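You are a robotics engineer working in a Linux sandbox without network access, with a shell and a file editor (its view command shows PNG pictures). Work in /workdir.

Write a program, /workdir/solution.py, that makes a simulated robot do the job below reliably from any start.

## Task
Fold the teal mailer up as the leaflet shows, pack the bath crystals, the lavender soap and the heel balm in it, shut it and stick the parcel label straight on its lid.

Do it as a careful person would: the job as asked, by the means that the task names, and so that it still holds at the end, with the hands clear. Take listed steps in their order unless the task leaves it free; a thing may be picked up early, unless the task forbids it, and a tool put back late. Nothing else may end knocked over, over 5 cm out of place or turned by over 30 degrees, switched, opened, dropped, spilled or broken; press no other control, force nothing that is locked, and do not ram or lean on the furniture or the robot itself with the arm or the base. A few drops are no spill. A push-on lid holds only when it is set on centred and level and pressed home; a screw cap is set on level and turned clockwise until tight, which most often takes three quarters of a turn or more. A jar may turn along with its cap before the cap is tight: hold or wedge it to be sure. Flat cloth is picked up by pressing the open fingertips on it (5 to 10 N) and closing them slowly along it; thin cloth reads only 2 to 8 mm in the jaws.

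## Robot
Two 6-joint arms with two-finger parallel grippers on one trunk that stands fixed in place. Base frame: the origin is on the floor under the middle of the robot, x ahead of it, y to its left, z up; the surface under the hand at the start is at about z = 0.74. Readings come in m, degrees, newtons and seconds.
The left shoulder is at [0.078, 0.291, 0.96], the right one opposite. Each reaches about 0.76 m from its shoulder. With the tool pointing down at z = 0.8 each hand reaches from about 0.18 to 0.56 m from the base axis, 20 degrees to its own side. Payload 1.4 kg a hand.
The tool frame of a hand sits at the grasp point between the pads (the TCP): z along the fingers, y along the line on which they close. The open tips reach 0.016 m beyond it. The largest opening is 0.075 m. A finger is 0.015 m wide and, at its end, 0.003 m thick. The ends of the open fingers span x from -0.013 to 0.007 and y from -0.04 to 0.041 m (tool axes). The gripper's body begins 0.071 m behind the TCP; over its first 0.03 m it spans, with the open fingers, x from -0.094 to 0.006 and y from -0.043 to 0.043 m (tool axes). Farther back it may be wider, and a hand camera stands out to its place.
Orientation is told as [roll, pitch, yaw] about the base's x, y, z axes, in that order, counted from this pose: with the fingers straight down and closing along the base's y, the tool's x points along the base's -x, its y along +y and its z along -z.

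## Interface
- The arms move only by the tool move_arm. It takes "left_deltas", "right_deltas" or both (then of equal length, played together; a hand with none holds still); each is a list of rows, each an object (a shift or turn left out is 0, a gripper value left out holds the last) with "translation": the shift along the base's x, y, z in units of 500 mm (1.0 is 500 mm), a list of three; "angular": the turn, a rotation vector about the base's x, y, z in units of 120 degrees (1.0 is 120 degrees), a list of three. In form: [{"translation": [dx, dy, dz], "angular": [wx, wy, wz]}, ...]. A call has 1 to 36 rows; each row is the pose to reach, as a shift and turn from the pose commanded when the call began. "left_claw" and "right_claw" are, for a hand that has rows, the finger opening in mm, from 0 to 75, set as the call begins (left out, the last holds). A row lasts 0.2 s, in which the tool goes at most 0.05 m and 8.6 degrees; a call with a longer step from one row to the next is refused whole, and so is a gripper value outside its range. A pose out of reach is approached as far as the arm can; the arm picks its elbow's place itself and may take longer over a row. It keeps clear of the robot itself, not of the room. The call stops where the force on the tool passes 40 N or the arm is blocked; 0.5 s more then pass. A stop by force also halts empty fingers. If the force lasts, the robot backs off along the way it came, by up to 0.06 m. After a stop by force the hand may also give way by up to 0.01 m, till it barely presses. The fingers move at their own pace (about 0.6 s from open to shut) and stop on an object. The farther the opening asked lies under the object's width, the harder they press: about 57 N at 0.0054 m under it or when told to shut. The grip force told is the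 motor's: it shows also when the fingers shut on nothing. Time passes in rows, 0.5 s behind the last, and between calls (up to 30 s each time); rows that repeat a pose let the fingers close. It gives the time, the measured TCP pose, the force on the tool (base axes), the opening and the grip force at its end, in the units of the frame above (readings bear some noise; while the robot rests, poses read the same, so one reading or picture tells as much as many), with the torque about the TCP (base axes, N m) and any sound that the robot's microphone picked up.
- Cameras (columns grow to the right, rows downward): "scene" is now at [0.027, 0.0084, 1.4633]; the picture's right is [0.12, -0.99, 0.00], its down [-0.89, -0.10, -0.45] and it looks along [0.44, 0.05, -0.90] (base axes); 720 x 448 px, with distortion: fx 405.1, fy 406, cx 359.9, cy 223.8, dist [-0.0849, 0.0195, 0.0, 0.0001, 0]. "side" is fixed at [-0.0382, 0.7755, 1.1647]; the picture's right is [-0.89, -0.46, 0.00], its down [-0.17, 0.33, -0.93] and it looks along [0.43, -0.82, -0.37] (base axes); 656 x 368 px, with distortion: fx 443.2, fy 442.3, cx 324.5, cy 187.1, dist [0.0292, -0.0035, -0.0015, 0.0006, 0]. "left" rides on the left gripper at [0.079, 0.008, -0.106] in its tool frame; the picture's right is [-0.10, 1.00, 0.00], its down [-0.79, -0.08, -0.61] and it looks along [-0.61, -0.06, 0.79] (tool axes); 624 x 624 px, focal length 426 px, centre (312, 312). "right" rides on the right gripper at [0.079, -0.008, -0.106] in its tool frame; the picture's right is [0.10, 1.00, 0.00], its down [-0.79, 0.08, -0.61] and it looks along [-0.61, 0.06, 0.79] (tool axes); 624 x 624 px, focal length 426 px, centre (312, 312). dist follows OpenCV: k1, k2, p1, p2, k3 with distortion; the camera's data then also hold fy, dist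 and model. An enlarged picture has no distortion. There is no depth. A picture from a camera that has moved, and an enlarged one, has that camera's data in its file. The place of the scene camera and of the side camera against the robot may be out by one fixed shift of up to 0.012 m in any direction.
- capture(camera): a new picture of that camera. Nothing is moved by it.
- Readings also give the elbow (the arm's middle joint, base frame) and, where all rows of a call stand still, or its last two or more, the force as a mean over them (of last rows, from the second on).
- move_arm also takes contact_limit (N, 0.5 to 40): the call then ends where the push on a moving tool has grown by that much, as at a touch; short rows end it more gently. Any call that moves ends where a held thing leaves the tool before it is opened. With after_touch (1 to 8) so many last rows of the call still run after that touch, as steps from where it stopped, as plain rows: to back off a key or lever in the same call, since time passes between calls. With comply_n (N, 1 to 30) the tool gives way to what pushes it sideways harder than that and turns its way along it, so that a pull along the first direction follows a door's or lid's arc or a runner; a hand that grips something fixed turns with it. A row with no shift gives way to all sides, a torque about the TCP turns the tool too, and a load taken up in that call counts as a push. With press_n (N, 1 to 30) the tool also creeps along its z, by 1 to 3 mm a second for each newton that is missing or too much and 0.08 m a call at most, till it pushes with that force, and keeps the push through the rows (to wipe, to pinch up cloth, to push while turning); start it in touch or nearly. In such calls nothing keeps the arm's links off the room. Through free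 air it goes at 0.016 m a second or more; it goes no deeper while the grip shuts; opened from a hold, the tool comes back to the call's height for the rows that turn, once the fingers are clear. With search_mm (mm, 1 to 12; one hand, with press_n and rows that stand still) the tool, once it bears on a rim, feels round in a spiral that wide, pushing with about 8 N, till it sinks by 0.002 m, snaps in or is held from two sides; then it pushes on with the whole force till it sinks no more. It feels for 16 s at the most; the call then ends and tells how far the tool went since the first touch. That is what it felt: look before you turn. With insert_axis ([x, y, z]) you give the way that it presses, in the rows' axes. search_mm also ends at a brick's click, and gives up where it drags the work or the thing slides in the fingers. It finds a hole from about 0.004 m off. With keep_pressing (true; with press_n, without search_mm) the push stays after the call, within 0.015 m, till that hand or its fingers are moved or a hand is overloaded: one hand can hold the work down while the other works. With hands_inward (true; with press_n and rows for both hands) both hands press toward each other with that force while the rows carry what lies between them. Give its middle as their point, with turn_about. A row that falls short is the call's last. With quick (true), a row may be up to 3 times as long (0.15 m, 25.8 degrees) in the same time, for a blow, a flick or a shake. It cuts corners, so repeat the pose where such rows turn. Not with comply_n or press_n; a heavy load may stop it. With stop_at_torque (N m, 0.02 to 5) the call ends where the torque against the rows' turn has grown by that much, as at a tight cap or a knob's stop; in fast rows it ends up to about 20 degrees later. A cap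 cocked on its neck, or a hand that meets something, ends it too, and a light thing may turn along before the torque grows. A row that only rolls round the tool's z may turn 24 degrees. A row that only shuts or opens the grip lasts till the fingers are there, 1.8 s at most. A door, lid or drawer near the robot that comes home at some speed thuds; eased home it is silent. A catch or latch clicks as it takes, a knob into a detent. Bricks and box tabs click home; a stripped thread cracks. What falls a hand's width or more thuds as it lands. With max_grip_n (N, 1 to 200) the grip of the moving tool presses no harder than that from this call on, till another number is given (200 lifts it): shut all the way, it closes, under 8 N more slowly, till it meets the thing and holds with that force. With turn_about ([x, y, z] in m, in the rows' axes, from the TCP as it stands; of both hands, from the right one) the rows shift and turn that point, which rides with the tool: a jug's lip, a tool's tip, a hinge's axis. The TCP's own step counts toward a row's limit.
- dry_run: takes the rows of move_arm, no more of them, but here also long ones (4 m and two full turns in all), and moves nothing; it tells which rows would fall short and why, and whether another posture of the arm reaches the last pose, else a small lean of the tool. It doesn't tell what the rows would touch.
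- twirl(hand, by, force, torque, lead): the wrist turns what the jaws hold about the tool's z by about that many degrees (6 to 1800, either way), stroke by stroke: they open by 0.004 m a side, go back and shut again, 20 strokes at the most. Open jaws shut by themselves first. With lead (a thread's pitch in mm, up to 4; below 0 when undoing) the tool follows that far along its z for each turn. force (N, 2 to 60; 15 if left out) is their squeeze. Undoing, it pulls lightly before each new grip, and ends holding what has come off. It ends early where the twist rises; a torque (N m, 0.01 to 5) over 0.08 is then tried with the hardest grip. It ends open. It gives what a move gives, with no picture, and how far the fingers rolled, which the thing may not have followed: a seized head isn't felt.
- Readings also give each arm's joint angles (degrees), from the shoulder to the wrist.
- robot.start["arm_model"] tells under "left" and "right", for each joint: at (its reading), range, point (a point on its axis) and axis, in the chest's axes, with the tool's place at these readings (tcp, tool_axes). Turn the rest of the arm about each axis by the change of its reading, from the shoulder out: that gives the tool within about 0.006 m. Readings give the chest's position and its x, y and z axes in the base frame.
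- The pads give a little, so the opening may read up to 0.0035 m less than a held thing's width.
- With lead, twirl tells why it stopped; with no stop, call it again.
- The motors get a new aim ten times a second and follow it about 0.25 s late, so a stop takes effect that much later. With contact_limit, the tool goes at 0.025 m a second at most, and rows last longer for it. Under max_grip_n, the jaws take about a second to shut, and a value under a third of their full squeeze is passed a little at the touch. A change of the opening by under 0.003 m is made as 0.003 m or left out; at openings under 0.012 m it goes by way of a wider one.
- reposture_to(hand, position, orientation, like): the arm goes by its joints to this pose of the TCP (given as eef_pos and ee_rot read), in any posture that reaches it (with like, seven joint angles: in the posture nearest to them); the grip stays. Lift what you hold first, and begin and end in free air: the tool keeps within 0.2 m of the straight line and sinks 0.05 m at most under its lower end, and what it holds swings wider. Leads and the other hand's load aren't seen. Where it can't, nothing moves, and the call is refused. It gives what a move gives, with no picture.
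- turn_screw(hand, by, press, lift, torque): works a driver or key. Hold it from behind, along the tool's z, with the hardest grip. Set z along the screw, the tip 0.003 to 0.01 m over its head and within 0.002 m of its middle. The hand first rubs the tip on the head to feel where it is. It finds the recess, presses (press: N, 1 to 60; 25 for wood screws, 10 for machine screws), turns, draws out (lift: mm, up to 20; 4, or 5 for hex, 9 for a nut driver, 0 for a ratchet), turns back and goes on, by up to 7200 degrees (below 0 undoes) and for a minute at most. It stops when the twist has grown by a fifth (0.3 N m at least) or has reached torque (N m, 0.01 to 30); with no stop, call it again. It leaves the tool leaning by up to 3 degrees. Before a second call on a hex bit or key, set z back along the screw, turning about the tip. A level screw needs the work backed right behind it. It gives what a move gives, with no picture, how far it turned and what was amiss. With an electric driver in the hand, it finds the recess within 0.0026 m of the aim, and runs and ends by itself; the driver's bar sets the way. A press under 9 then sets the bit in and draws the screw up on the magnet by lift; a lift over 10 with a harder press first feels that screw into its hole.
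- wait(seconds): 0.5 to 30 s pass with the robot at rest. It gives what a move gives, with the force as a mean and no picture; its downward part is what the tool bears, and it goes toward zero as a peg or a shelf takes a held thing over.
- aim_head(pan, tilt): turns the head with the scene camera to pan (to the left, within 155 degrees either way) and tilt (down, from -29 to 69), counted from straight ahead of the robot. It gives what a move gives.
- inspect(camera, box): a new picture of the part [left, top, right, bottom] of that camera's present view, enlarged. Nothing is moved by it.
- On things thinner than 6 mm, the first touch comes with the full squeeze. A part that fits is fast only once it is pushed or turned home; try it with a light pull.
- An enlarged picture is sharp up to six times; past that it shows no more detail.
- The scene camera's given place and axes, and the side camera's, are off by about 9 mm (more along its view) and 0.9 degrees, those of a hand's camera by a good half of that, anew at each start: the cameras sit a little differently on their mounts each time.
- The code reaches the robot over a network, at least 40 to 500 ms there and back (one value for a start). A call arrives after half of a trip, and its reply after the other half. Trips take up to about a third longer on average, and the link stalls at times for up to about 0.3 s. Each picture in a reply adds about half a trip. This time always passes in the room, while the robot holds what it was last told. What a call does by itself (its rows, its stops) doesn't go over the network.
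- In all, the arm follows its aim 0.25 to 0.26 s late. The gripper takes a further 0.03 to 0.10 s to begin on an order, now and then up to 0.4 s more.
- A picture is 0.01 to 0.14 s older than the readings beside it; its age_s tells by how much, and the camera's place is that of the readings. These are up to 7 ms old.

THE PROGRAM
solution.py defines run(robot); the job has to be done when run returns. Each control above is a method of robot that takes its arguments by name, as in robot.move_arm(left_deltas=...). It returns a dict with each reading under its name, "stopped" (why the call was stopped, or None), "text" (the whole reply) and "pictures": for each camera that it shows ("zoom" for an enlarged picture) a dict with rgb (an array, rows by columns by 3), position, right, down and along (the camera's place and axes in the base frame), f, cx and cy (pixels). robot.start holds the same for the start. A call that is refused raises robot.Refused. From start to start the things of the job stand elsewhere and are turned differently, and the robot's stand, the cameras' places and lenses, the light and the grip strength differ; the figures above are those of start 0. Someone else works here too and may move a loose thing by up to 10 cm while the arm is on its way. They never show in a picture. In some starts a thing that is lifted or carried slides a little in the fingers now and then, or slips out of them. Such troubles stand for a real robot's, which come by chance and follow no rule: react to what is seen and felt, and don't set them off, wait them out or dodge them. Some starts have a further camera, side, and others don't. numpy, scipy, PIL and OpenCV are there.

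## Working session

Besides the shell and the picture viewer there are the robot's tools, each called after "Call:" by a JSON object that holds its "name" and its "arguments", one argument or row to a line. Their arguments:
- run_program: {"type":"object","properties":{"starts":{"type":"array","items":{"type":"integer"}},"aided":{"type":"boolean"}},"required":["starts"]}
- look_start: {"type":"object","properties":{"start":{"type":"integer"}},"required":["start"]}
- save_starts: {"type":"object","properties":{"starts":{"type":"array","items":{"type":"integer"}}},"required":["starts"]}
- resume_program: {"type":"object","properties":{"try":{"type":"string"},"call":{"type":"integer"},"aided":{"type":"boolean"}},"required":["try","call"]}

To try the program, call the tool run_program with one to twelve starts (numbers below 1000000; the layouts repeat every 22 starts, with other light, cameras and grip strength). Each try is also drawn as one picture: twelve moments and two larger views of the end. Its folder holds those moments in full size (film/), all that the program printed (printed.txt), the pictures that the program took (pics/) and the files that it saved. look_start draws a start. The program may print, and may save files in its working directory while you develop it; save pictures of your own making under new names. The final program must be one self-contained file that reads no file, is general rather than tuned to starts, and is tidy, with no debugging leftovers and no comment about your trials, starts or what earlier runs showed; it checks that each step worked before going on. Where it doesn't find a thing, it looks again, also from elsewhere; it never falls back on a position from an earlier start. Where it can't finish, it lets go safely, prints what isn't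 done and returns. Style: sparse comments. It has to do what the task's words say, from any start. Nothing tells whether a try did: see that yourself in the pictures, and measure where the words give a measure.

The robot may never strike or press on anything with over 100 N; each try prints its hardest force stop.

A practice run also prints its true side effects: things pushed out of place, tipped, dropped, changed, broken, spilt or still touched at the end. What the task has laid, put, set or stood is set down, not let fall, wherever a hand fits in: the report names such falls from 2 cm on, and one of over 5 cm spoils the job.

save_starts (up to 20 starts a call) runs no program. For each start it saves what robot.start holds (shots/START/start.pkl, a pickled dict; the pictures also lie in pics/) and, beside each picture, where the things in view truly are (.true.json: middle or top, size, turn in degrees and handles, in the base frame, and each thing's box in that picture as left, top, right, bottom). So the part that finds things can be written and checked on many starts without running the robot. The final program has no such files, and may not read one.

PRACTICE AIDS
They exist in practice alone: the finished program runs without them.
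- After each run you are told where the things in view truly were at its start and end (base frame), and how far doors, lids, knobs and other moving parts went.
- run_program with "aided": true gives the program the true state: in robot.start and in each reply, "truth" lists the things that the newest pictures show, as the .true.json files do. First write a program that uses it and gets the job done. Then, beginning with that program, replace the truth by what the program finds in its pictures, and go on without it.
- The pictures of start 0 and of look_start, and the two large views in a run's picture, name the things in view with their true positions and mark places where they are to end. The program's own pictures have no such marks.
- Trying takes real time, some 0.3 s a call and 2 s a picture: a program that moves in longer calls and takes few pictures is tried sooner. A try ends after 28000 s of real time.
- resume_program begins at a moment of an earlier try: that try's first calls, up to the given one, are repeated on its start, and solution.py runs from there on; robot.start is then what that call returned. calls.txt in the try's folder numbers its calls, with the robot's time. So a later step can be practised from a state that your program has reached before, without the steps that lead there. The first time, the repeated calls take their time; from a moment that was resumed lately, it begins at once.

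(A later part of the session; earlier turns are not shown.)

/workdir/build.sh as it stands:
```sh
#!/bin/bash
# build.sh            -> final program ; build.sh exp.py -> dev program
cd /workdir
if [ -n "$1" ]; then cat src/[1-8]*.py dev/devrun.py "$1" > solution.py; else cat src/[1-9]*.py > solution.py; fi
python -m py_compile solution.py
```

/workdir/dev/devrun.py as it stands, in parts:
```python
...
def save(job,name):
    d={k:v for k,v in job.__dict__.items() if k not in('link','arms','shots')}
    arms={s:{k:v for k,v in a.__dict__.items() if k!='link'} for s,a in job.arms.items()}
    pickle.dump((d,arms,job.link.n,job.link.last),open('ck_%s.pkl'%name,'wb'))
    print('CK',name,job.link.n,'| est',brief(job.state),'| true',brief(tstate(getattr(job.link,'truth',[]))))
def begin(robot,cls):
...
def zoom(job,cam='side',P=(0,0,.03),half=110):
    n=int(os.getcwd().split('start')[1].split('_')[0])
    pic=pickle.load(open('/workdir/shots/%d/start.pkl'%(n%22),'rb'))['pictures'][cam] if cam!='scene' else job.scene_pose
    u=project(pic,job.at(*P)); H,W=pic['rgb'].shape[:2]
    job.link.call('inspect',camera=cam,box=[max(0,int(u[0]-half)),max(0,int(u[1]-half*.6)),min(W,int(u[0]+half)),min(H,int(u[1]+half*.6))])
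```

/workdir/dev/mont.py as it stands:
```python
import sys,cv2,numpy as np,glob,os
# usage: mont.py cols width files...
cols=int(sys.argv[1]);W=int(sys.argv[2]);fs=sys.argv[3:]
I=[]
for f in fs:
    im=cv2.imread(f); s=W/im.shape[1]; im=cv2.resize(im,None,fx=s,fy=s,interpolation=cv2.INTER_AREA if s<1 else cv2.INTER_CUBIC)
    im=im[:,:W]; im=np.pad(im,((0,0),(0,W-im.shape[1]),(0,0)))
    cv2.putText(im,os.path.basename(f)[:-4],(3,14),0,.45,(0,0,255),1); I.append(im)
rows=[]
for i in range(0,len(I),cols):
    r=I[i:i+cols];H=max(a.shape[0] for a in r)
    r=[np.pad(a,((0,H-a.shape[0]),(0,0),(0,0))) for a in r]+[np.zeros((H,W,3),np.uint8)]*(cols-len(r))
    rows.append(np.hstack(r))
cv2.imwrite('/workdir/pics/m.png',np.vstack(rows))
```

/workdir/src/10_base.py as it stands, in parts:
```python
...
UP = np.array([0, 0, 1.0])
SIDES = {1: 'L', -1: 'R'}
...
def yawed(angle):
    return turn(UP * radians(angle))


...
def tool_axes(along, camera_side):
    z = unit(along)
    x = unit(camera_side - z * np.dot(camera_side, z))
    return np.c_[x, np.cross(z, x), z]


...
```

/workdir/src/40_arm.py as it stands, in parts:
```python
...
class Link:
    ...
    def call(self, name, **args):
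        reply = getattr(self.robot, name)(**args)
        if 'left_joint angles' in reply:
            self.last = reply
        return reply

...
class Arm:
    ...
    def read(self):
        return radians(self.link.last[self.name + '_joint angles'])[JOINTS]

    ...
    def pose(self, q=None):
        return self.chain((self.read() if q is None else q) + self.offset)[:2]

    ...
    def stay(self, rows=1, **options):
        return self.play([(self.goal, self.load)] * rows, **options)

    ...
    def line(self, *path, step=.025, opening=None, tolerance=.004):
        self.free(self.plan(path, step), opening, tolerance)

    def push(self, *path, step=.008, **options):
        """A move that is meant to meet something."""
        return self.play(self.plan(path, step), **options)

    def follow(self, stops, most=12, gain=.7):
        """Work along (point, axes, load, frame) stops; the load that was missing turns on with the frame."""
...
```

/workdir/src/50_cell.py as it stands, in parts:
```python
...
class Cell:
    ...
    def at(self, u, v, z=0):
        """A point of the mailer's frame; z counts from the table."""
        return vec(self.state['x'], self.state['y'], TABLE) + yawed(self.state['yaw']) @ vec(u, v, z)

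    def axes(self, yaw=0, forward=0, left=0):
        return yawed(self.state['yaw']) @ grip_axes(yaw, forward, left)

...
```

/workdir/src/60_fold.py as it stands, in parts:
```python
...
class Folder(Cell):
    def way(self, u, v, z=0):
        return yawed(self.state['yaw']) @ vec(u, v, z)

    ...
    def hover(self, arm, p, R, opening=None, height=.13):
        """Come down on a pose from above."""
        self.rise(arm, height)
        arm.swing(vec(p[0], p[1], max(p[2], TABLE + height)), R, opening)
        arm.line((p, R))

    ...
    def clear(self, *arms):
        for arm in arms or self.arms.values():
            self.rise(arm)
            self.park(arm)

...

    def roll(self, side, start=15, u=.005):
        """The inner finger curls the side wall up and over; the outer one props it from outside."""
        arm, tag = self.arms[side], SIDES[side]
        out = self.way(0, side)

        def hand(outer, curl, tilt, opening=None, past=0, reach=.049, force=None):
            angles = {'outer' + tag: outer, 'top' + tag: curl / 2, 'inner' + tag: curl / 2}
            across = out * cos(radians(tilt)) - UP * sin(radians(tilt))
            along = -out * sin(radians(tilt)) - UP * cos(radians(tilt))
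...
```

Call:
{"name": "resume_program", "arguments": {
  "try": "048_start0",
  "call": 284,
  "aided": true
}}

```text
start 0: the program ran to its end; ended at 788 s after 31 calls; force stops 0; side effects: gift box right back ear is still touched; gift box right front ear is still touched; picture: runs/049_start0/film.png
truly, at the start (base frame, m): teal mailer middle [0.345, 0.034, 0.741], turned -94.0 degrees; bath crystals middle [0.48, 0.276, 0.748], turned -140.0 degrees; teal mailer inside top [0.349, 0.034, 0.743], turned -94.0 degrees; lavender soap middle [0.407, 0.4, 0.748], turned 60.0 degrees; heel balm middle [0.299, -0.25, 0.748], turned -10.0 degrees; parcel label middle [0.506, -0.308, 0.815], turned -117.0 degrees; teal mailer right front ear middle [0.249, -0.081, 0.741], turned to -0.0 degrees (shut 90.0, open 0.0); teal mailer right outer wall middle [0.338, -0.096, 0.741], turned to -0.0 degrees (shut 90.0, open 0.0); teal mailer right wall top middle [0.335, -0.13, 0.741], turned to 0.0 degrees (shut 90.0, open 0.0); teal mailer front wall middle [0.255, 0.04, 0.741], turned to 0.0 degrees (shut 90.0, open 0.0); teal mailer left front ear middle [0.264, 0.161, 0.741], turned to -0.0 degrees (shut 90.0, open 0.0); teal mailer left outer wall middle [0.353, 0.164, 0.741], turned to -0.0 degrees (shut 90.0, open 0.0); teal mailer right inner wall middle [0.333, -0.165, 0.741], turned to 0.0 degrees (shut 90.0, open 0.0); teal mailer left wall top middle [0.356, 0.199, 0.741], turned to 0.0 degrees (shut 90.0, open 0.0); teal mailer left inner wall middle [0.358, 0.233, 0.741], turned to 0.0 degrees (shut 90.0, open 0.0); teal mailer right back ear middle [0.427, -0.092, 0.741], turned to 0.0 degrees (shut 90.0, open 0.0)
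truly, at the end (base frame, m): teal mailer middle [0.368, 0.014, 0.742], turned -86.0 degrees; bath crystals middle [0.48, 0.276, 0.748], turned -140.0 degrees; teal mailer inside top [0.372, 0.014, 0.743], turned -86.0 degrees; lavender soap middle [0.407, 0.4, 0.748], turned 60.0 degrees; heel balm middle [0.299, -0.25, 0.748], turned -10.0 degrees; parcel label middle [0.506, -0.308, 0.815], turned -117.0 degrees; teal mailer right back ear middle [0.407, -0.077, 0.772], turned to 94.7 degrees (shut 90.0, open 0.0); teal mailer left wall top middle [0.362, 0.109, 0.806], turned to 69.4 degrees (shut 90.0, open 0.0); teal mailer right front ear middle [0.339, -0.082, 0.774], turned to 91.3 degrees (shut 90.0, open 0.0); teal mailer right outer wall middle [0.377, -0.116, 0.742], turned to 0.0 degrees (shut 90.0, open 0.0); teal mailer left inner wall middle [0.362, 0.105, 0.776], turned to 109.2 degrees (shut 90.0, open 0.0); teal mailer left outer wall middle [0.362, 0.112, 0.773], turned to 89.9 degrees (shut 90.0, open 0.0); teal mailer left lid wing middle [0.42, 0.128, 0.863], turned to 0.6 degrees (shut 90.0, open 0.0); teal mailer left front ear middle [0.326, 0.107, 0.774], turned to 89.6 degrees (shut 90.0, open 0.0); teal mailer left back ear middle [0.395, 0.111, 0.772], turned to 89.6 degrees (shut 90.0, open 0.0); teal mailer right wall top middle [0.379, -0.151, 0.742], turned to 0.3 degrees (shut 90.0, open 0.0)
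truly, parts that move: teal mailer right front ear turns from 90 (shut) to 0 (open) degrees: -0 at the start, -0 to 91.4 on the way, 91.3 at the end; teal mailer right outer wall turns from 90 (shut) to 0 (open) degrees: -0 at the start, -0 to 0.1 on the way, 0 at the end; teal mailer right wall top turns from 90 (shut) to 0 (open) degrees: 0 at the start, 0 to 0.3 on the way, 0.3 at the end; teal mailer front wall turns from 90 (shut) to 0 (open) degrees: 0 at the start, 0 to 84 on the way, 83.9 at the end; teal mailer left front ear turns from 90 (shut) to 0 (open) degrees: -0 at the start, -0 to 92.3 on the way, 89.6 at the end; teal mailer left outer wall turns from 90 (shut) to 0 (open) degrees: -0 at the start, -0.1 to 90.6 on the way, 89.9 at the end; teal mailer right inner wall turns from 90 (shut) to 0 (open) degrees: 0 at the start, 0 to 0 on the way, -0 at the end; teal mailer left wall top turns from 90 (shut) to 0 (open) degrees: 0 at the start, 0 to 93.3 on the way, 69.4 at the end
5,223,9 at 5,226,8 F-0,3,-0 w0.0  (362,22,2.0) back=87 beR=91 feR=91 innerL=14
288 l 5,217,16 at 6,223,17 F-1,2,0 w0.0  (362,22,2.0) back=87 beR=91 feR=91 innerL=20 topL=3
289 l 5,208,44 at 8,209,44 F2,2,-1 w0.0  (362,22,2.0) back=87 beR=91 feR=91 innerL=30 outerL=7 topL=8
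290 l 5,200,62 at 3,199,63 F1,3,-1 w19.8  (360,21,3.0) back=87 beR=92 feR=91 innerL=30 outerL=21 topL=10
292 l 5,188,74 at 4,188,75 F1,2,-2 w39.8  (361,21,3.0) back=88 beR=92 feR=91 innerL=29 outerL=35 topL=9
293 l 5,175,80 at 4,173,83 F1,3,0 w57.9  (360,21,3.0) back=88 beR=92 feR=91 innerL=30 outerL=47 topL=9
294 l 5,157,81 at 3,156,80 F1,2,0 w71.7  (360,21,3.0) beL=90 beR=92 feR=91 innerL=30 outerL=60 topL=9
296 l 5,137,78 at 1,137,74 F1,1,1 w71.7  (360,21,3.0) beL=90 beR=92 feL=90 feR=91 innerL=26 outerL=74 topL=7
297 l 5,124,67 at 0,127,61 F0,1,1 w71.7  (360,21,3.0) beL=90 beR=92 feL=90 feR=91 innerL=22 outerL=85 topL=5
298 l 5,116,53 at 2,117,54 F-2,5,4 w71.7  (361,21,3.0) beL=90 beR=92 feL=90 feR=91 innerL=30 outerL=90 topL=14
300 l 5,104,59 at 10,103,65 F-1,5,2 w54.6  (366,14,4.0) beL=94 beR=94 feL=92 feR=91 innerL=31 outerL=90 topL=14
301 l 5,91,59 at 16,84,72 F-0,2,0 w54.8  (366,14,4.0) beL=97 beR=95 feL=92 feR=91 innerL=34 outerL=91 topL=30
302 l 5,82,60 at 15,71,71 F0,1,0 w57.6  (366,14,4.0) beL=97 beR=95 feL=92 feR=91 innerL=37 outerL=91 topL=39
304 l 5,72,57 at 13,64,64 F0,2,3 w57.6  (366,14,4.0) beL=97 beR=95 feL=92 feR=91 innerL=38 outerL=91 topL=51
305 l 5,73,45 at 3,65,43 F-1,1,1 w54.8  (366,14,4.0) beL=94 beR=95 feL=91 feR=91 innerL=38 outerL=90 topL=76
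306 l 5,76,33 at -1,71,29 F-0,-0,2 w45.1  (366,14,4.0) beL=94 beR=95 feL=90 feR=91 innerL=45 outerL=89 topL=90
308 l 5,82,24 at -1,77,20 F-2,0,1 w35.2  (366,13,5.0) beL=91 beR=95 feL=89 feR=91 innerL=59 outerL=89 topL=93
309 l 5,88,18 at 0,81,18 F-3,1,5 w23.5  (366,14,4.0) beL=90 beR=95 feL=89 feR=91 innerL=70 outerL=89 topL=93
310 l 5,95,16 at 3,86,19 F-1,0,3 w9.0  (368,14,4.0) beL=90 beR=95 feL=90 feR=91 innerL=109 outerL=90 topL=71
312 l 5,95,16 at 4,86,19 F-0,0,3 w9.0  (368,14,4.0) beL=90 beR=95 feL=90 feR=91 innerL=108 outerL=90 topL=72
313 l 5,95,16 at 6,91,17 F-1,0,1 w29.9  (368,14,4.0) beL=90 beR=95 feL=90 feR=91 innerL=109 outerL=90 topL=70
314 l 5,95,86 at 7,92,86 F-0,0,-2 w29.9  (368,14,4.0) beL=90 beR=95 feL=90 feR=91 innerL=109 outerL=90 topL=69
CK rolled 315 | est (360,23,1.9) back=87 beL=90 beR=90 front=84 feL=91 feR=91 innerL=12 | true (368,14,4.0) beL=90 beR=95 feL=90 feR=91 innerL=109 outerL=90 topL=69
```

```bash
cd /workdir; python dev/mont.py 4 400 runs/049_start0/pics/*zoom.png; ls runs/049_start0/pics; grep -i -c "sound\|click" runs/049_start0/printed.txt
```

```text
340_zoom.json
340_zoom.png
348_zoom.json
348_zoom.png
352_zoom.json
352_zoom.png
356_zoom.json
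356_zoom.png
360_zoom.json
360_zoom.png
364_zoom.json
364_zoom.png
368_zoom.json
368_zoom.png
372_zoom.json
372_zoom.png
0
```

View /workdir/pics/m.png

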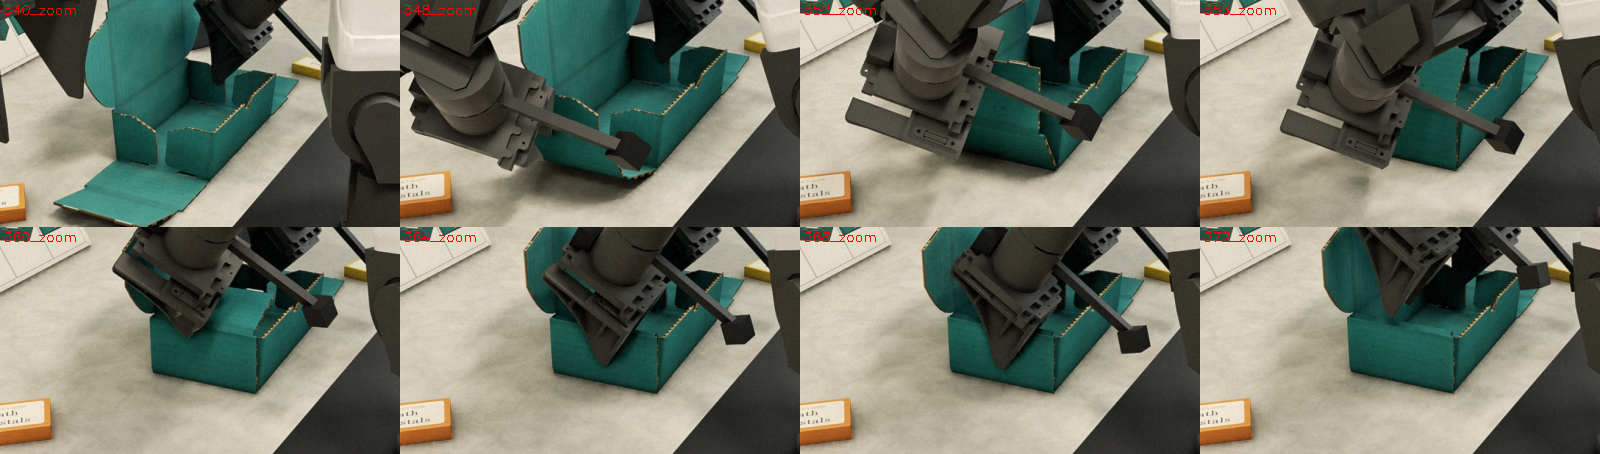

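View /workdir/runs/049_start0/film.png

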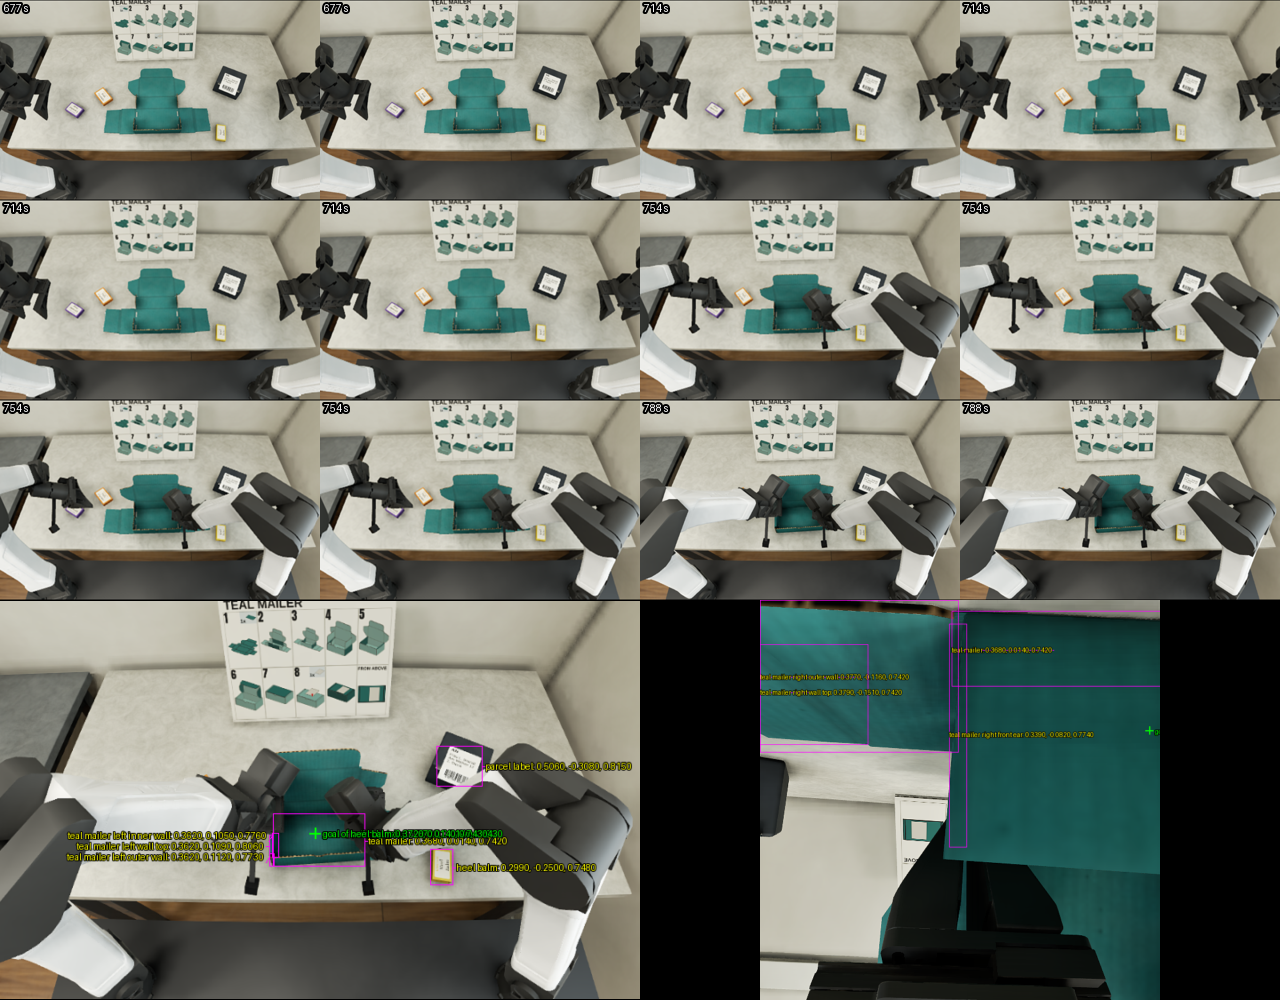

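```bash
cd /workdir; cat > dev/e.py <<'EOF'
RESUME='049_start0/ck_rolled.pkl'
def run(robot):
    job=begin(robot,Folder); L,R=job.arms[1],job.arms[-1]
    job.state.update({'x':.368,'y':.014,'yaw':4})
    print(robot.start.keys())
    job.verbose=True
    A=job.axes(-90,0,-15); A=job.axes(0,35,0)
    L.line((job.at(0,.095,.09),A),opening=0)
    L.push((job.at(0,.095,.066),A))
    for f in (3,6,9,12):
        L.push((job.at(0,.095,.064),A,-UP*f))
    L.stay(5,press_n=25,insert_axis=[0,0,-1])
    print(job.link.last['text'])
    L.push((job.at(0,.095,.066),A),(job.at(0,.095,.12),A))
    job.verbose=False
    job.clear(L)
    job.link.call('inspect',camera='scene',box=[280,200,400,320])
    save(job,'pressed')
EOF
./build.sh dev/e.py
```

```text
(no output)
```

Call:
{"name": "resume_program", "arguments": {
  "try": "049_start0",
  "call": 315,
  "aided": true
}}

```text
start 0: the program crashed; ended at 802 s after 10 calls; force stops 0; side effects: gift box right back ear is still touched; gift box right front ear is still touched; picture: runs/050_start0/film.png
truly, at the start (base frame, m): teal mailer middle [0.345, 0.034, 0.741], turned -94.0 degrees; bath crystals middle [0.48, 0.276, 0.748], turned -140.0 degrees; teal mailer inside top [0.349, 0.034, 0.743], turned -94.0 degrees; lavender soap middle [0.407, 0.4, 0.748], turned 60.0 degrees; heel balm middle [0.299, -0.25, 0.748], turned -10.0 degrees; parcel label middle [0.506, -0.308, 0.815], turned -117.0 degrees; teal mailer right front ear middle [0.249, -0.081, 0.741], turned to -0.0 degrees (shut 90.0, open 0.0); teal mailer right outer wall middle [0.338, -0.096, 0.741], turned to -0.0 degrees (shut 90.0, open 0.0); teal mailer right wall top middle [0.335, -0.13, 0.741], turned to 0.0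 degrees (shut 90.0, open 0.0); teal mailer front wall middle [0.255, 0.04, 0.741], turned to 0.0 degrees (shut 90.0, open 0.0); teal mailer left front ear middle [0.264, 0.161, 0.741], turned to -0.0 degrees (shut 90.0, open 0.0); teal mailer left outer wall middle [0.353, 0.164, 0.741], turned to -0.0 degrees (shut 90.0, open 0.0); teal mailer right inner wall middle [0.333, -0.165, 0.741], turned to 0.0 degrees (shut 90.0, open 0.0); teal mailer left wall top middle [0.356, 0.199, 0.741], turned to 0.0 degrees (shut 90.0, open 0.0); teal mailer left inner wall middle [0.358, 0.233, 0.741], turned to 0.0 degrees (shut 90.0, open 0.0); teal mailer right back ear middle [0.427, -0.092, 0.741], turned to 0.0 degrees (shut 90.0, open 0.0)
truly, at the end (base frame, m): teal mailer middle [0.368, 0.014, 0.741], turned -86.0 degrees; bath crystals middle [0.48, 0.276, 0.748], turned -140.0 degrees; teal mailer inside top [0.372, 0.014, 0.743], turned -86.0 degrees; lavender soap middle [0.407, 0.4, 0.748], turned 60.0 degrees; heel balm middle [0.299, -0.25, 0.748], turned -10.0 degrees; parcel label middle [0.506, -0.308, 0.815], turned -117.0 degrees; teal mailer right back ear middle [0.407, -0.076, 0.772], turned to 94.8 degrees (shut 90.0, open 0.0); teal mailer right front ear middle [0.339, -0.082, 0.774], turned to 91.4 degrees (shut 90.0, open 0.0); teal mailer right outer wall middle [0.377, -0.116, 0.742], turned to 0.0 degrees (shut 90.0, open 0.0); teal mailer left wall top middle [0.362, 0.109, 0.806], turned to 69.6 degrees (shut 90.0, open 0.0); teal mailer left front ear middle [0.326, 0.107, 0.774], turned to 89.5 degrees (shut 90.0, open 0.0); teal mailer left outer wall middle [0.362, 0.112, 0.773], turned to 89.8 degrees (shut 90.0, open 0.0); teal mailer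 left inner wall middle [0.362, 0.105, 0.776], turned to 108.6 degrees (shut 90.0, open 0.0); teal mailer right wall top middle [0.379, -0.15, 0.742], turned to 0.3 degrees (shut 90.0, open 0.0); teal mailer right lid wing middle [0.435, -0.092, 0.863], turned to 1.1 degrees (shut 90.0, open 0.0); teal mailer back wall middle [0.427, 0.018, 0.773], turned to 89.7 degrees (shut 90.0, open 0.0)
truly, parts that move: teal mailer right front ear turns from 90 (shut) to 0 (open) degrees: -0 at the start, -0 to 91.4 on the way, 91.4 at the end; teal mailer right outer wall turns from 90 (shut) to 0 (open) degrees: -0 at the start, -0 to 0.1 on the way, 0 at the end; teal mailer right wall top turns from 90 (shut) to 0 (open) degrees: 0 at the start, 0 to 0.3 on the way, 0.3 at the end; teal mailer front wall turns from 90 (shut) to 0 (open) degrees: 0 at the start, 0 to 83.9 on the way, 83.9 at the end; teal mailer left front ear turns from 90 (shut) to 0 (open) degrees: -0 at the start, -0 to 92.3 on the way, 89.5 at the end; teal mailer left outer wall turns from 90 (shut) to 0 (open) degrees: -0 at the start, -0 to 90.6 on the way, 89.8 at the end; teal mailer right inner wall turns from 90 (shut) to 0 (open) degrees: 0 at the start, 0 to 0 on the way, -0 at the end; teal mailer left wall top turns from 90 (shut) to 0 (open) degrees: 0 at the start, 0 to 93.3 on the way, 69.6 at the end
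0.01]
left_gripper_width: 0.0
left_grasp_force: 43.3
left_joint angles: [41.8, 13.3, 0.0, 132.4, 7.0, 115.9, 39.1]
left_elbow: [0.12, 0.2462, 1.217]
right_eef_pos: [0.38, -0.0764, 0.7833]
right_ee_rot: [-1.3, -44.8, 0.8]
right_ft_force: [-2.7, -1.7, 17.3]
right_mean force: [-2.08, -1.77, 16.18]
right_still pressing with: 16
right_torque: [0.17, 0.16, -0.1]
right_gripper_width: 0.0022
right_grasp_force: 57.4
right_joint angles: [44.0, 25.9, 0.0, 132.1, -13.0, 119.9, 34.1]
right_elbow: [0.1571, -0.2059, 1.1979]
left joints allow a turn about the tool's z of: [170.0, -80.0]
chest position: [-0.0004, 0.0001, 0.9599]
chest axes: [[1.0, 0.0, 0.0007], [0.0, 1.0, 0.0001], [-0.0007, -0.0001, 1.0]]
head pan, tilt: [0.0, 60.0]
323 l -0,95,120 at -41,128,73 F-0,-0,-1 w0.0  (368,14,4.0) beL=90 beR=95 feL=90 feR=91 innerL=109 outerL=90 topL=70
Traceback (most recent call last):
  File "solution.py", line 860, in run
    job.clear(L)
    ~~~~~~~~~^^^
  File "solution.py", line 706, in clear
    self.rise(arm)
    ~~~~~~~~~^^^^^
  File "solution.py", line 589, in rise
    arm.line((vec(p[0], p[1], TABLE + height), R), opening=opening, tolerance=.02)
    ~~~~~~~~^^^^^^^^^^^^^^^^^^^^^^^^^^^^^^^^^^^^^^^^^^^^^^^^^^^^^^^^^^^^^^^^^^^^^^
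  File "solution.py", line 434, in line
    self.free(self.plan(path, step), opening, tolerance)
    ~~~~~~~~~^^^^^^^^^^^^^^^^^^^^^^^^^^^^^^^^^^^^^^^^^^^
  File "solution.py", line 431, in free
    self.settle(before, tolerance)
    ~~~~~~~~~~~^^^^^^^^^^^^^^^^^^^
  File "solution.py", line 424, in settle
    self.play([(goal, NO_LOAD)])
    ~~~~~~~~~^^^^^^^^^^^^^^^^^^^
  File "solution.py", line 407, in play
    return self.link.play({self: plan}, **options)
           ~~~~~~~~~~~~~~^^^^^^^^^^^^^^^^^^^^^^^^^
  File "solution.py", line 309, in play
    reply = self.call('move_arm', **rows, **options)
  File "solution.py", line 809, in _logged
    r=_call(self,name,**args); self.n=getattr(self,'n',0)+1
  File "solution.py", line 300, in call
    reply = getattr(self.robot, name)(**args)
Refused: row 1 steps farther than a row can; nothing moved
```

```bash
cd /workdir; head -30 runs/050_start0/printed.txt | cut -c1-400
```

```text
dict_keys(['stopped', 'text', 'time_s', 'left_eef_pos', 'left_ee_rot', 'left_ft_force', 'left_torque', 'left_gripper_width', 'left_grasp_force', 'left_joint angles', 'left_elbow', 'right_eef_pos', 'right_ee_rot', 'right_ft_force', 'right_still pressing with', 'right_torque', 'right_gripper_width', 'right_grasp_force', 'right_joint angles', 'right_elbow', 'chest position', 'chest axes', 'head pan, 
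316 l -0,95,90 at 2,96,91 F-0,2,0 w0.0  (368,14,4.0) beL=90 beR=95 feL=90 feR=91 innerL=109 outerL=90 topL=69
317 l -0,95,66 at -2,96,70 F-1,2,5 w0.0  (368,14,4.0) beL=90 beR=95 feL=90 feR=91 innerL=109 outerL=90 topL=70
318 l -0,95,64 at -2,97,69 F-5,2,12 w0.0  (368,14,4.0) beL=90 beR=95 feL=90 feR=91 innerL=109 outerL=90 topL=70
319 l -0,95,64 at -3,97,68 F-4,1,15 w0.0  (368,14,4.0) beL=90 beR=95 feL=90 feR=91 innerL=109 outerL=90 topL=70
320 l -0,95,64 at -2,97,68 F-4,1,17 w0.0  (368,14,4.0) beL=90 beR=95 feL=90 feR=91 innerL=109 outerL=90 topL=70
321 l -0,95,64 at -3,97,67 F-4,1,21 w0.0  (368,14,4.0) beL=90 beR=95 feL=90 feR=91 innerL=109 outerL=90 topL=70 left hand out of reach, approached as far as the arm can: row 3 (row 3: the arm would meet the robot's body; short by 0.005 m and 1.0 degrees)
322 l -3,97,67 at -4,97,66 F-6,2,23 w0.0  (368,14,4.0) beL=90 beR=95 feL=90 feR=91 innerL=108 outerL=90 topL=70
time_s: 797.9
left_eef_pos: [0.3499, 0.1049, 0.8231]
left_ee_rot: [0.8, -36.9, 3.5]
left_ft_force: [-6.0, 1.3, 23.2]
left_mean force: [-5.75, 1.43, 23.63]
left_torque: [0.01, 0.01, 0.01]
left_gripper_width: 0.0
left_grasp_force: 43.3
left_joint angles: [41.8, 13.3, 0.0, 132.4, 7.0, 115.9, 39.1]
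left_elbow: [0.12, 0.2462, 1.217]
right_eef_pos: [0.38, -0.0764, 0.7833]
right_ee_rot: [-1.3, -44.8, 0.8]
right_ft_force: [-2.7, -1.7, 17.3]
right_mean force: [-2.08, -1.77, 16.18]
right_still pressing with: 16
right_torque: [0.17, 0.16, -0.1]
right_gripper_width: 0.0022
right_grasp_force: 57.4
right_joint angles: [44.0, 25.9, 0.0, 132.1, -13.0, 119.9, 34.1]
right_elbow: [0.1571, -0.2059, 1.1979]
left joints allow a turn about the tool's z of: [170.0, -80.0]
chest position: [-0.0004, 0.0001, 0.9599]
```

```bash
cd /workdir; python - <<'EOF'
s=open('src/60_fold.py').read()
s=s[:s.index("    def roll(")]+'''    def roll(self, side, u=.005):
        """The inner finger curls the side wall up and over; the outer one props it from outside."""
        arm, tag = self.arms[side], SIDES[side]

        def hand(v, z, tilt, opening, lean, inward=0, down=0):
            """The inner fingertip at v and z (mm)."""
            across = self.way(0, side * cos(radians(tilt)), -sin(radians(tilt)))
            R = tool_axes(self.way(lean, -side * sin(radians(tilt)), -cos(radians(tilt))), self.way(-1, 0))
            return self.at(u, side * v / 1000, z / 1000) + across * opening / 2000, R, self.way(0, -side * inward, -down), yawed(0), opening / 1000

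        def straddle(angle, tilt, down):
            """The inner fingertip on the inner wall, which hangs at this angle below level."""
            v, z = 90 - 45 * cos(radians(angle)), 66 - 45 * sin(radians(angle))
            return hand(v, z, tilt, (99.5 - v) / cos(radians(tilt)), .7, 2.5, down)

        self.hover(arm, *hand(243, 9, 45, 0, .25)[:2], 0)
        arm.push(hand(222, 8, 45, 0, .25)[:2], step=.005)
        arm.follow([hand(215, 22, 45, 0, .25, 1, -1), hand(207, 44, 45, 0, .3, 1, -1.5), hand(193, 69, 45, 20, .4, 1, -1.5),
                    hand(174, 88, 45, 40, .5, 1.5, -1), hand(153, 100, 45, 58, .6, 1.5, -.5), hand(130, 104, 45, 72, .7, 1.5),
                    hand(108, 101, 45, 72, .7, 2), hand(88, 93, 45, 72, .7, 2, .5), hand(70, 85, 45, 66, .7, 2, 1),
                    hand(54, 78, 35, 57, .7, 2.5, 1.5)]
                   + [straddle(angle, tilt, down) for angle, tilt, down in
                      ((0, 22, 2), (20, 15, 2.5), (40, 10, 2.5), (58, 5, 2), (74, 0, 1.5))], 3)
        p, R, load = hand(90, 20, 0, 9.5, .7, 2)[:3]
        arm.push((p, R, load), opening=0, max_grip_n=200)
        print(self.link.last['text'][-300:], [k for k in self.link.last if not k.startswith(('left','right'))])
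        arm.stay(3)
        arm.push((p, R), opening=.03)
        arm.line((p + UP * .07, R), tolerance=.02)
'''
open('src/60_fold.py','w').write(s)
EOF
cat > dev/e.py <<'EOF'
RESUME='048_start0/ck_up.pkl'
def run(robot):
    job=begin(robot,Folder); L,R=job.arms[1],job.arms[-1]
    job.state.update({'back earL':90,'back earR':90})
    job.verbose=True
    job.roll(1)
    job.verbose=False
    job.clear(L)
    save(job,'rolled')
    R.push(R.pose(R.goal),opening=.03)
    p,A=R.pose(R.goal); R.line((p-A[:,2]*.05,A),tolerance=.02)
    job.clear(R)
    job.link.call('inspect',camera='scene',box=[290,190,410,300])
    zoom(job,P=(0,.05,.04),half=70)
    save(job,'free')
EOF
./build.sh dev/e.py
```

```text
(no output)
```

Call:
{"name": "resume_program", "arguments": {
  "try": "048_start0",
  "call": 284,
  "aided": true
}}

```text
start 0: the program ran to its end; ended at 796 s after 30 calls; force stops 0; side effects: none; picture: runs/051_start0/film.png
truly, at the start (base frame, m): teal mailer middle [0.345, 0.034, 0.741], turned -94.0 degrees; bath crystals middle [0.48, 0.276, 0.748], turned -140.0 degrees; teal mailer inside top [0.349, 0.034, 0.743], turned -94.0 degrees; lavender soap middle [0.407, 0.4, 0.748], turned 60.0 degrees; heel balm middle [0.299, -0.25, 0.748], turned -10.0 degrees; parcel label middle [0.506, -0.308, 0.815], turned -117.0 degrees; teal mailer right front ear middle [0.249, -0.081, 0.741], turned to -0.0 degrees (shut 90.0, open 0.0); teal mailer right outer wall middle [0.338, -0.096, 0.741], turned to -0.0 degrees (shut 90.0, open 0.0); teal mailer right wall top middle [0.335, -0.13, 0.741], turned to 0.0 degrees (shut 90.0, open 0.0); teal mailer front wall middle [0.255, 0.04, 0.741], turned to 0.0 degrees (shut 90.0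, open 0.0); teal mailer left front ear middle [0.264, 0.161, 0.741], turned to -0.0 degrees (shut 90.0, open 0.0); teal mailer left outer wall middle [0.353, 0.164, 0.741], turned to -0.0 degrees (shut 90.0, open 0.0); teal mailer right inner wall middle [0.333, -0.165, 0.741], turned to 0.0 degrees (shut 90.0, open 0.0); teal mailer left wall top middle [0.356, 0.199, 0.741], turned to 0.0 degrees (shut 90.0, open 0.0); teal mailer left inner wall middle [0.358, 0.233, 0.741], turned to 0.0 degrees (shut 90.0, open 0.0); teal mailer right back ear middle [0.427, -0.092, 0.741], turned to 0.0 degrees (shut 90.0, open 0.0)
truly, at the end (base frame, m): teal mailer middle [0.35, 0.01, 0.741], turned -93.0 degrees; bath crystals middle [0.48, 0.276, 0.748], turned -140.0 degrees; teal mailer inside top [0.354, 0.01, 0.743], turned -93.0 degrees; lavender soap middle [0.407, 0.4, 0.748], turned 60.0 degrees; heel balm middle [0.299, -0.25, 0.748], turned -10.0 degrees; parcel label middle [0.506, -0.308, 0.815], turned -117.0 degrees; teal mailer right inner wall middle [0.339, -0.189, 0.742], turned to -0.0 degrees (shut 90.0, open 0.0); label feeder middle [0.536, -0.324, 0.777], turned -117.0 degrees; teal mailer left lid wing middle [0.431, 0.116, 0.862], turned to 0.6 degrees (shut 90.0, open 0.0); teal mailer right wall top middle [0.341, -0.154, 0.742], turned to 0.2 degrees (shut 90.0, open 0.0); teal mailer left wall top middle [0.355, 0.105, 0.805], turned to 76.4 degrees (shut 90.0, open 0.0); teal mailer left front ear middle [0.319, 0.107, 0.774], turned to 89.5 degrees (shut 90.0, open 0.0); teal mailer right lid wing middle [0.419, -0.104, 0.862], turned to 1.1 degrees (shut 90.0, open 0.0); teal mailer left outer wall middle [0.355, 0.109, 0.773], turned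 to 89.7 degrees (shut 90.0, open 0.0); teal mailer left inner wall middle [0.355, 0.102, 0.775], turned to 102.7 degrees (shut 90.0, open 0.0); teal mailer left back ear middle [0.392, 0.103, 0.775], turned to 89.9 degrees (shut 90.0, open 0.0)
truly, parts that move: teal mailer right front ear turns from 90 (shut) to 0 (open) degrees: -0 at the start, -0 to 91.3 on the way, 87.5 at the end; teal mailer right outer wall turns from 90 (shut) to 0 (open) degrees: -0 at the start, -0 to 0.4 on the way, 0.4 at the end; teal mailer right wall top turns from 90 (shut) to 0 (open) degrees: 0 at the start, 0 to 0.3 on the way, 0.2 at the end; teal mailer front wall turns from 90 (shut) to 0 (open) degrees: 0 at the start, 0 to 84.2 on the way, 84.2 at the end; teal mailer left front ear turns from 90 (shut) to 0 (open) degrees: -0 at the start, -0 to 90.5 on the way, 89.5 at the end; teal mailer left outer wall turns from 90 (shut) to 0 (open) degrees: -0 at the start, -0 to 90.4 on the way, 89.7 at the end; teal mailer right inner wall turns from 90 (shut) to 0 (open) degrees: 0 at the start, 0 to 0 on the way, -0 at the end; teal mailer left wall top turns from 90 (shut) to 0 (open) degrees: 0 at the start, 0 to 92.1 on the way, 76.4 at the end
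360,21,3.0) back=87 beR=92 feR=91 innerL=30 outerL=23 topL=9
291 l 5,188,74 at 3,187,75 F1,2,-1 w39.8  (361,21,3.0) back=88 beR=92 feR=91 innerL=30 outerL=35 topL=10
292 l 5,174,79 at 4,172,80 F1,2,1 w57.9  (361,21,3.0) back=88 beR=92 feR=91 innerL=32 outerL=46 topL=10
293 l 5,155,79 at 2,156,77 F0,1,2 w71.7  (360,20,3.0) beL=90 beR=92 feR=91 innerL=29 outerL=60 topL=9
294 l 5,133,76 at 1,132,74 F-0,2,0 w71.7  (360,20,3.0) beL=90 beR=92 feL=90 feR=91 innerL=25 outerL=77 topL=7
295 l 5,113,68 at 3,113,67 F-1,2,1 w71.7  (360,20,3.0) beL=90 beR=92 feL=90 feR=91 innerL=25 outerL=90 topL=8
296 l 5,93,62 at 4,96,60 F-1,3,3 w65.8  (361,20,3.0) beL=91 beR=92 feL=90 feR=91 innerL=35 outerL=90 topL=31
297 l 5,77,62 at 10,76,65 F-1,3,2 w56.8  (361,20,3.0) beL=91 beR=92 feL=90 feR=91 innerL=37 outerL=90 topL=41
298 l 5,72,55 at 10,70,58 F-0,3,2 w59.8  (361,20,3.0) beL=91 beR=92 feL=90 feR=91 innerL=37 outerL=90 topL=56
299 l 5,74,44 at 8,71,45 F-0,2,2 w53.9  (361,19,4.0) beL=91 beR=93 feL=90 feR=91 innerL=38 outerL=90 topL=74
300 l 5,78,33 at 8,73,35 F0,2,2 w44.2  (361,18,5.0) beL=91 beR=94 feL=90 feR=91 innerL=41 outerL=90 topL=89
301 l 5,83,26 at 7,78,28 F-1,3,3 w31.9  (361,17,5.0) beL=91 beR=95 feL=90 feR=91 innerL=58 outerL=90 topL=92
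302 l 5,89,23 at 7,82,26 F-1,3,6 w22.7  (362,16,5.0) beL=91 beR=95 feL=90 feR=91 innerL=69 outerL=90 topL=92
303 l 5,95,20 at 11,88,27 F0,-1,4 w9.0  (364,16,5.0) beL=90 beR=95 feL=90 feR=91 innerL=104 outerL=90 topL=76
ght_joint angles: [44.2, 25.6, 0.0, 132.1, -12.5, 119.5, 33.8]
right_elbow: [0.156, -0.2071, 1.198]
left joints allow a turn about the tool's z of: [60.0, -80.0]
chest position: [-0.0002, -0.0, 0.9599]
chest axes: [[1.0, 0.0, 0.0003], [0.0, 1.0, 0.0], [-0.0003, 0.0, 1.0]]
head pan, tilt: [0.0, 60.0] ['stopped', 'text', 'time_s', 'chest position', 'chest axes', 'head pan, tilt', 'truth', 'pictures']
304 l 5,95,20 at 11,88,27 F1,-1,2 w9.0  (364,16,5.0) beL=90 beR=95 feL=90 feR=91 innerL=104 outerL=90 topL=76
305 l 5,95,20 at 8,93,23 F0,-0,0 w30.1  (364,16,5.0) beL=90 beR=95 feL=90 feR=91 innerL=103 outerL=90 topL=76
306 l 5,95,90 at 6,97,91 F-0,-1,-2 w30.1  (364,16,5.0) beL=90 beR=95 feL=90 feR=91 innerL=103 outerL=90 topL=76
CK rolled 308 | est (360,23,1.9) back=87 beL=90 beR=90 front=84 feL=91 feR=91 innerL=12 | true (365,16,5.0) back=89 beR=95 front=84 feR=91 innerL=103
CK free 314 | est (360,23,1.9) back=87 beL=90 beR=90 front=84 feL=91 feR=91 innerL=12 | true (350,10,-3.0) beL=90 feL=90 innerL=103 outerL=90 topL=76
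```

```bash
cd /workdir
sed -i "/print(self.link.last\['text'\]/d" src/60_fold.py
cat > dev/e.py <<'EOF'
RESUME='051_start0/ck_rolled.pkl'
def run(robot):
    job=begin(robot,Folder); L,R=job.arms[1],job.arms[-1]
    job.state.update({'x':.365,'y':.016,'yaw':5})
    job.verbose=True
    A=job.axes(-90,0,-10)
    job.hover(L,job.at(0,.095,.085),A,0)
    L.push((job.at(0,.095,.068),A))
    for f in (3,6,10,15,20):
        L.push((job.at(0,.095,.066),A,-UP*f))
    L.push((job.at(0,.095,.066),A),(job.at(0,.095,.12),A))
    job.verbose=False
    job.clear(L)
    job.verbose=True
    p,A=R.pose(R.goal)
    R.stay(1)
    for f in (8,5,2,0): R.push((p,A,-UP*f))
    R.stay(2,opening=.02)
    R.line((p-A[:,2]*.05,A),tolerance=.02)
    job.verbose=False
    job.clear(R)
    job.link.call('inspect',camera='scene',box=[290,190,410,300])
    save(job,'pressed')
EOF
./build.sh dev/e.py
```

```text
(no output)
```

Call:
{"name": "resume_program", "arguments": {
  "try": "051_start0",
  "call": 308,
  "aided": true
}}

```text
start 0: the program ran to its end; ended at 824 s after 21 calls; force stops 0; side effects: none; picture: runs/052_start0/film.png
truly, at the start (base frame, m): teal mailer middle [0.345, 0.034, 0.741], turned -94.0 degrees; bath crystals middle [0.48, 0.276, 0.748], turned -140.0 degrees; teal mailer inside top [0.349, 0.034, 0.743], turned -94.0 degrees; lavender soap middle [0.407, 0.4, 0.748], turned 60.0 degrees; heel balm middle [0.299, -0.25, 0.748], turned -10.0 degrees; parcel label middle [0.506, -0.308, 0.815], turned -117.0 degrees; teal mailer right front ear middle [0.249, -0.081, 0.741], turned to -0.0 degrees (shut 90.0, open 0.0); teal mailer right outer wall middle [0.338, -0.096, 0.741], turned to -0.0 degrees (shut 90.0, open 0.0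); teal mailer right wall top middle [0.335, -0.13, 0.741], turned to 0.0 degrees (shut 90.0, open 0.0); teal mailer front wall middle [0.255, 0.04, 0.741], turned to 0.0 degrees (shut 90.0, open 0.0); teal mailer left front ear middle [0.264, 0.161, 0.741], turned to -0.0 degrees (shut 90.0, open 0.0); teal mailer left outer wall middle [0.353, 0.164, 0.741], turned to -0.0 degrees (shut 90.0, open 0.0); teal mailer right inner wall middle [0.333, -0.165, 0.741], turned to 0.0 degrees (shut 90.0, open 0.0); teal mailer left wall top middle [0.356, 0.199, 0.741], turned to 0.0 degrees (shut 90.0, open 0.0); teal mailer left inner wall middle [0.358, 0.233, 0.741], turned to 0.0 degrees (shut 90.0, open 0.0); teal mailer right back ear middle [0.427, -0.092, 0.741], turned to 0.0 degrees (shut 90.0, open 0.0)
truly, at the end (base frame, m): teal mailer middle [0.364, 0.017, 0.741], turned -86.0 degrees; bath crystals middle [0.48, 0.276, 0.748], turned -140.0 degrees; teal mailer inside top [0.368, 0.017, 0.743], turned -86.0 degrees; lavender soap middle [0.407, 0.4, 0.748], turned 60.0 degrees; heel balm middle [0.299, -0.25, 0.748], turned -10.0 degrees; parcel label middle [0.506, -0.308, 0.815], turned -117.0 degrees; teal mailer left lid wing middle [0.415, 0.131, 0.863], turned to 0.6 degrees (shut 90.0, open 0.0); label feeder middle [0.536, -0.324, 0.777], turned -117.0 degrees; teal mailer right inner wall middle [0.379, -0.182, 0.742], turned to -0.0 degrees (shut 90.0, open 0.0); teal mailer left wall top middle [0.357, 0.111, 0.805], turned to 80.1 degrees (shut 90.0, open 0.0); teal mailer left front ear middle [0.323, 0.109, 0.772], turned to 89.5 degrees (shut 90.0, open 0.0); teal mailer left outer wall middle [0.357, 0.115, 0.773], turned to 89.6 degrees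 (shut 90.0, open 0.0); teal mailer right wall top middle [0.376, -0.148, 0.742], turned to 0.3 degrees (shut 90.0, open 0.0); teal mailer left inner wall middle [0.357, 0.108, 0.775], turned to 99.2 degrees (shut 90.0, open 0.0); teal mailer left back ear middle [0.39, 0.114, 0.772], turned to 89.5 degrees (shut 90.0, open 0.0); teal mailer right lid wing middle [0.431, -0.089, 0.863], turned to 1.1 degrees (shut 90.0, open 0.0)
truly, parts that move: teal mailer right front ear turns from 90 (shut) to 0 (open) degrees: -0 at the start, -0 to 91.3 on the way, 87.1 at the end; teal mailer right outer wall turns from 90 (shut) to 0 (open) degrees: -0 at the start, -0 to 0.1 on the way, 0 at the end; teal mailer right wall top turns from 90 (shut) to 0 (open) degrees: 0 at the start, 0 to 0.3 on the way, 0.3 at the end; teal mailer front wall turns from 90 (shut) to 0 (open) degrees: 0 at the start, 0 to 88.6 on the way, 88.6 at the end; teal mailer left front ear turns from 90 (shut) to 0 (open) degrees: -0 at the start, -0 to 90.5 on the way, 89.5 at the end; teal mailer left outer wall turns from 90 (shut) to 0 (open) degrees: -0 at the start, -0 to 90.4 on the way, 89.6 at the end; teal mailer right inner wall turns from 90 (shut) to 0 (open) degrees: 0 at the start, 0 to 0 on the way, -0 at the end; teal mailer left wall top turns from 90 (shut) to 0 (open) degrees: 0 at the start, 0 to 92.1 on the way, 80.1 at the end
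309 l -0,95,130 at -0,96,129 F-0,1,0 w0.0  (365,15,5.0) back=89 beR=95 feR=91 innerL=103 outerL=90 topL=76
310 l -0,95,85 at -1,94,86 F-0,0,1 w0.0  (365,15,5.0) beL=90 beR=95 feL=90 feR=91 innerL=103 outerL=90 topL=76
311 l -0,95,68 at -1,94,68 F-0,-1,1 w0.0  (365,15,5.0) beL=90 beR=95 feL=90 feR=91 innerL=103 outerL=90 topL=76
312 l -0,95,66 at 1,93,66 F-1,1,2 w0.0  (365,15,5.0) beL=90 beR=95 feL=90 feR=91 innerL=103 outerL=90 topL=76
313 l -0,95,66 at 1,92,65 F-0,1,2 w0.0  (365,15,5.0) beL=90 beR=95 feL=90 feR=91 innerL=102 outerL=90 topL=77 the left forearm leant on something, up to 6 N
314 l -0,95,66 at 1,92,64 F-2,-0,5 w0.0  (365,15,5.0) beL=90 beR=95 feL=90 feR=91 innerL=100 outerL=90 topL=80 the left forearm leant on something, up to 9 N
315 l -0,95,66 at 1,91,64 F-1,0,11 w0.0  (365,15,5.0) beL=90 beR=95 feL=90 feR=91 innerL=99 outerL=90 topL=80 the left forearm leant on something, up to 10 N heard: click, click
316 l -0,95,66 at 0,92,63 F-2,0,20 w0.0  (365,15,5.0) beL=90 beR=95 feL=90 feR=91 innerL=99 outerL=90 topL=80 the left forearm leant on something, up to 9 N
317 l -0,95,120 at -1,95,119 F0,1,-1 w0.0  (365,15,5.0) back=90 beR=95 feR=91 innerL=99 outerL=90 topL=80 the left forearm leant on something, up to 8 N
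320 r 11,-88,37 at 14,-92,32 F-6,-2,16 w2.2  (365,15,5.0) back=90 beR=95 front=88 feR=91 innerL=99
321 r 11,-88,37 at 15,-92,32 F-3,-3,13 w2.2  (365,15,5.0) back=90 beR=95 front=88 feR=91 innerL=99
322 r 11,-88,37 at 16,-91,33 F-2,-2,8 w2.2  (366,15,5.0) back=90 beR=95 front=88 feR=91 innerL=99
323 r 11,-88,37 at 17,-91,34 F-3,-2,6 w2.0  (366,16,5.0) back=90 beR=95 front=88 feR=91 innerL=99
324 r 11,-88,37 at 17,-90,34 F-2,-1,3 w2.0  (366,17,5.0) back=90 beR=95 front=88 feR=91 innerL=99
325 r 11,-88,37 at 16,-88,33 F-0,-1,2 w20.0  (365,17,5.0) back=90 beR=95 front=88 feR=88 innerL=99
326 r -23,-86,74 at -22,-87,60 F1,0,-1 w20.0  (364,17,4.0) back=90 beR=95 front=89 feR=87
CK pressed 329 | est (365,16,5.0) back=87 beL=90 beR=90 front=84 feL=91 feR=91 innerL=12 | true (364,17,4.0) beL=90 feL=90 innerL=99 outerL=90 topL=80
```

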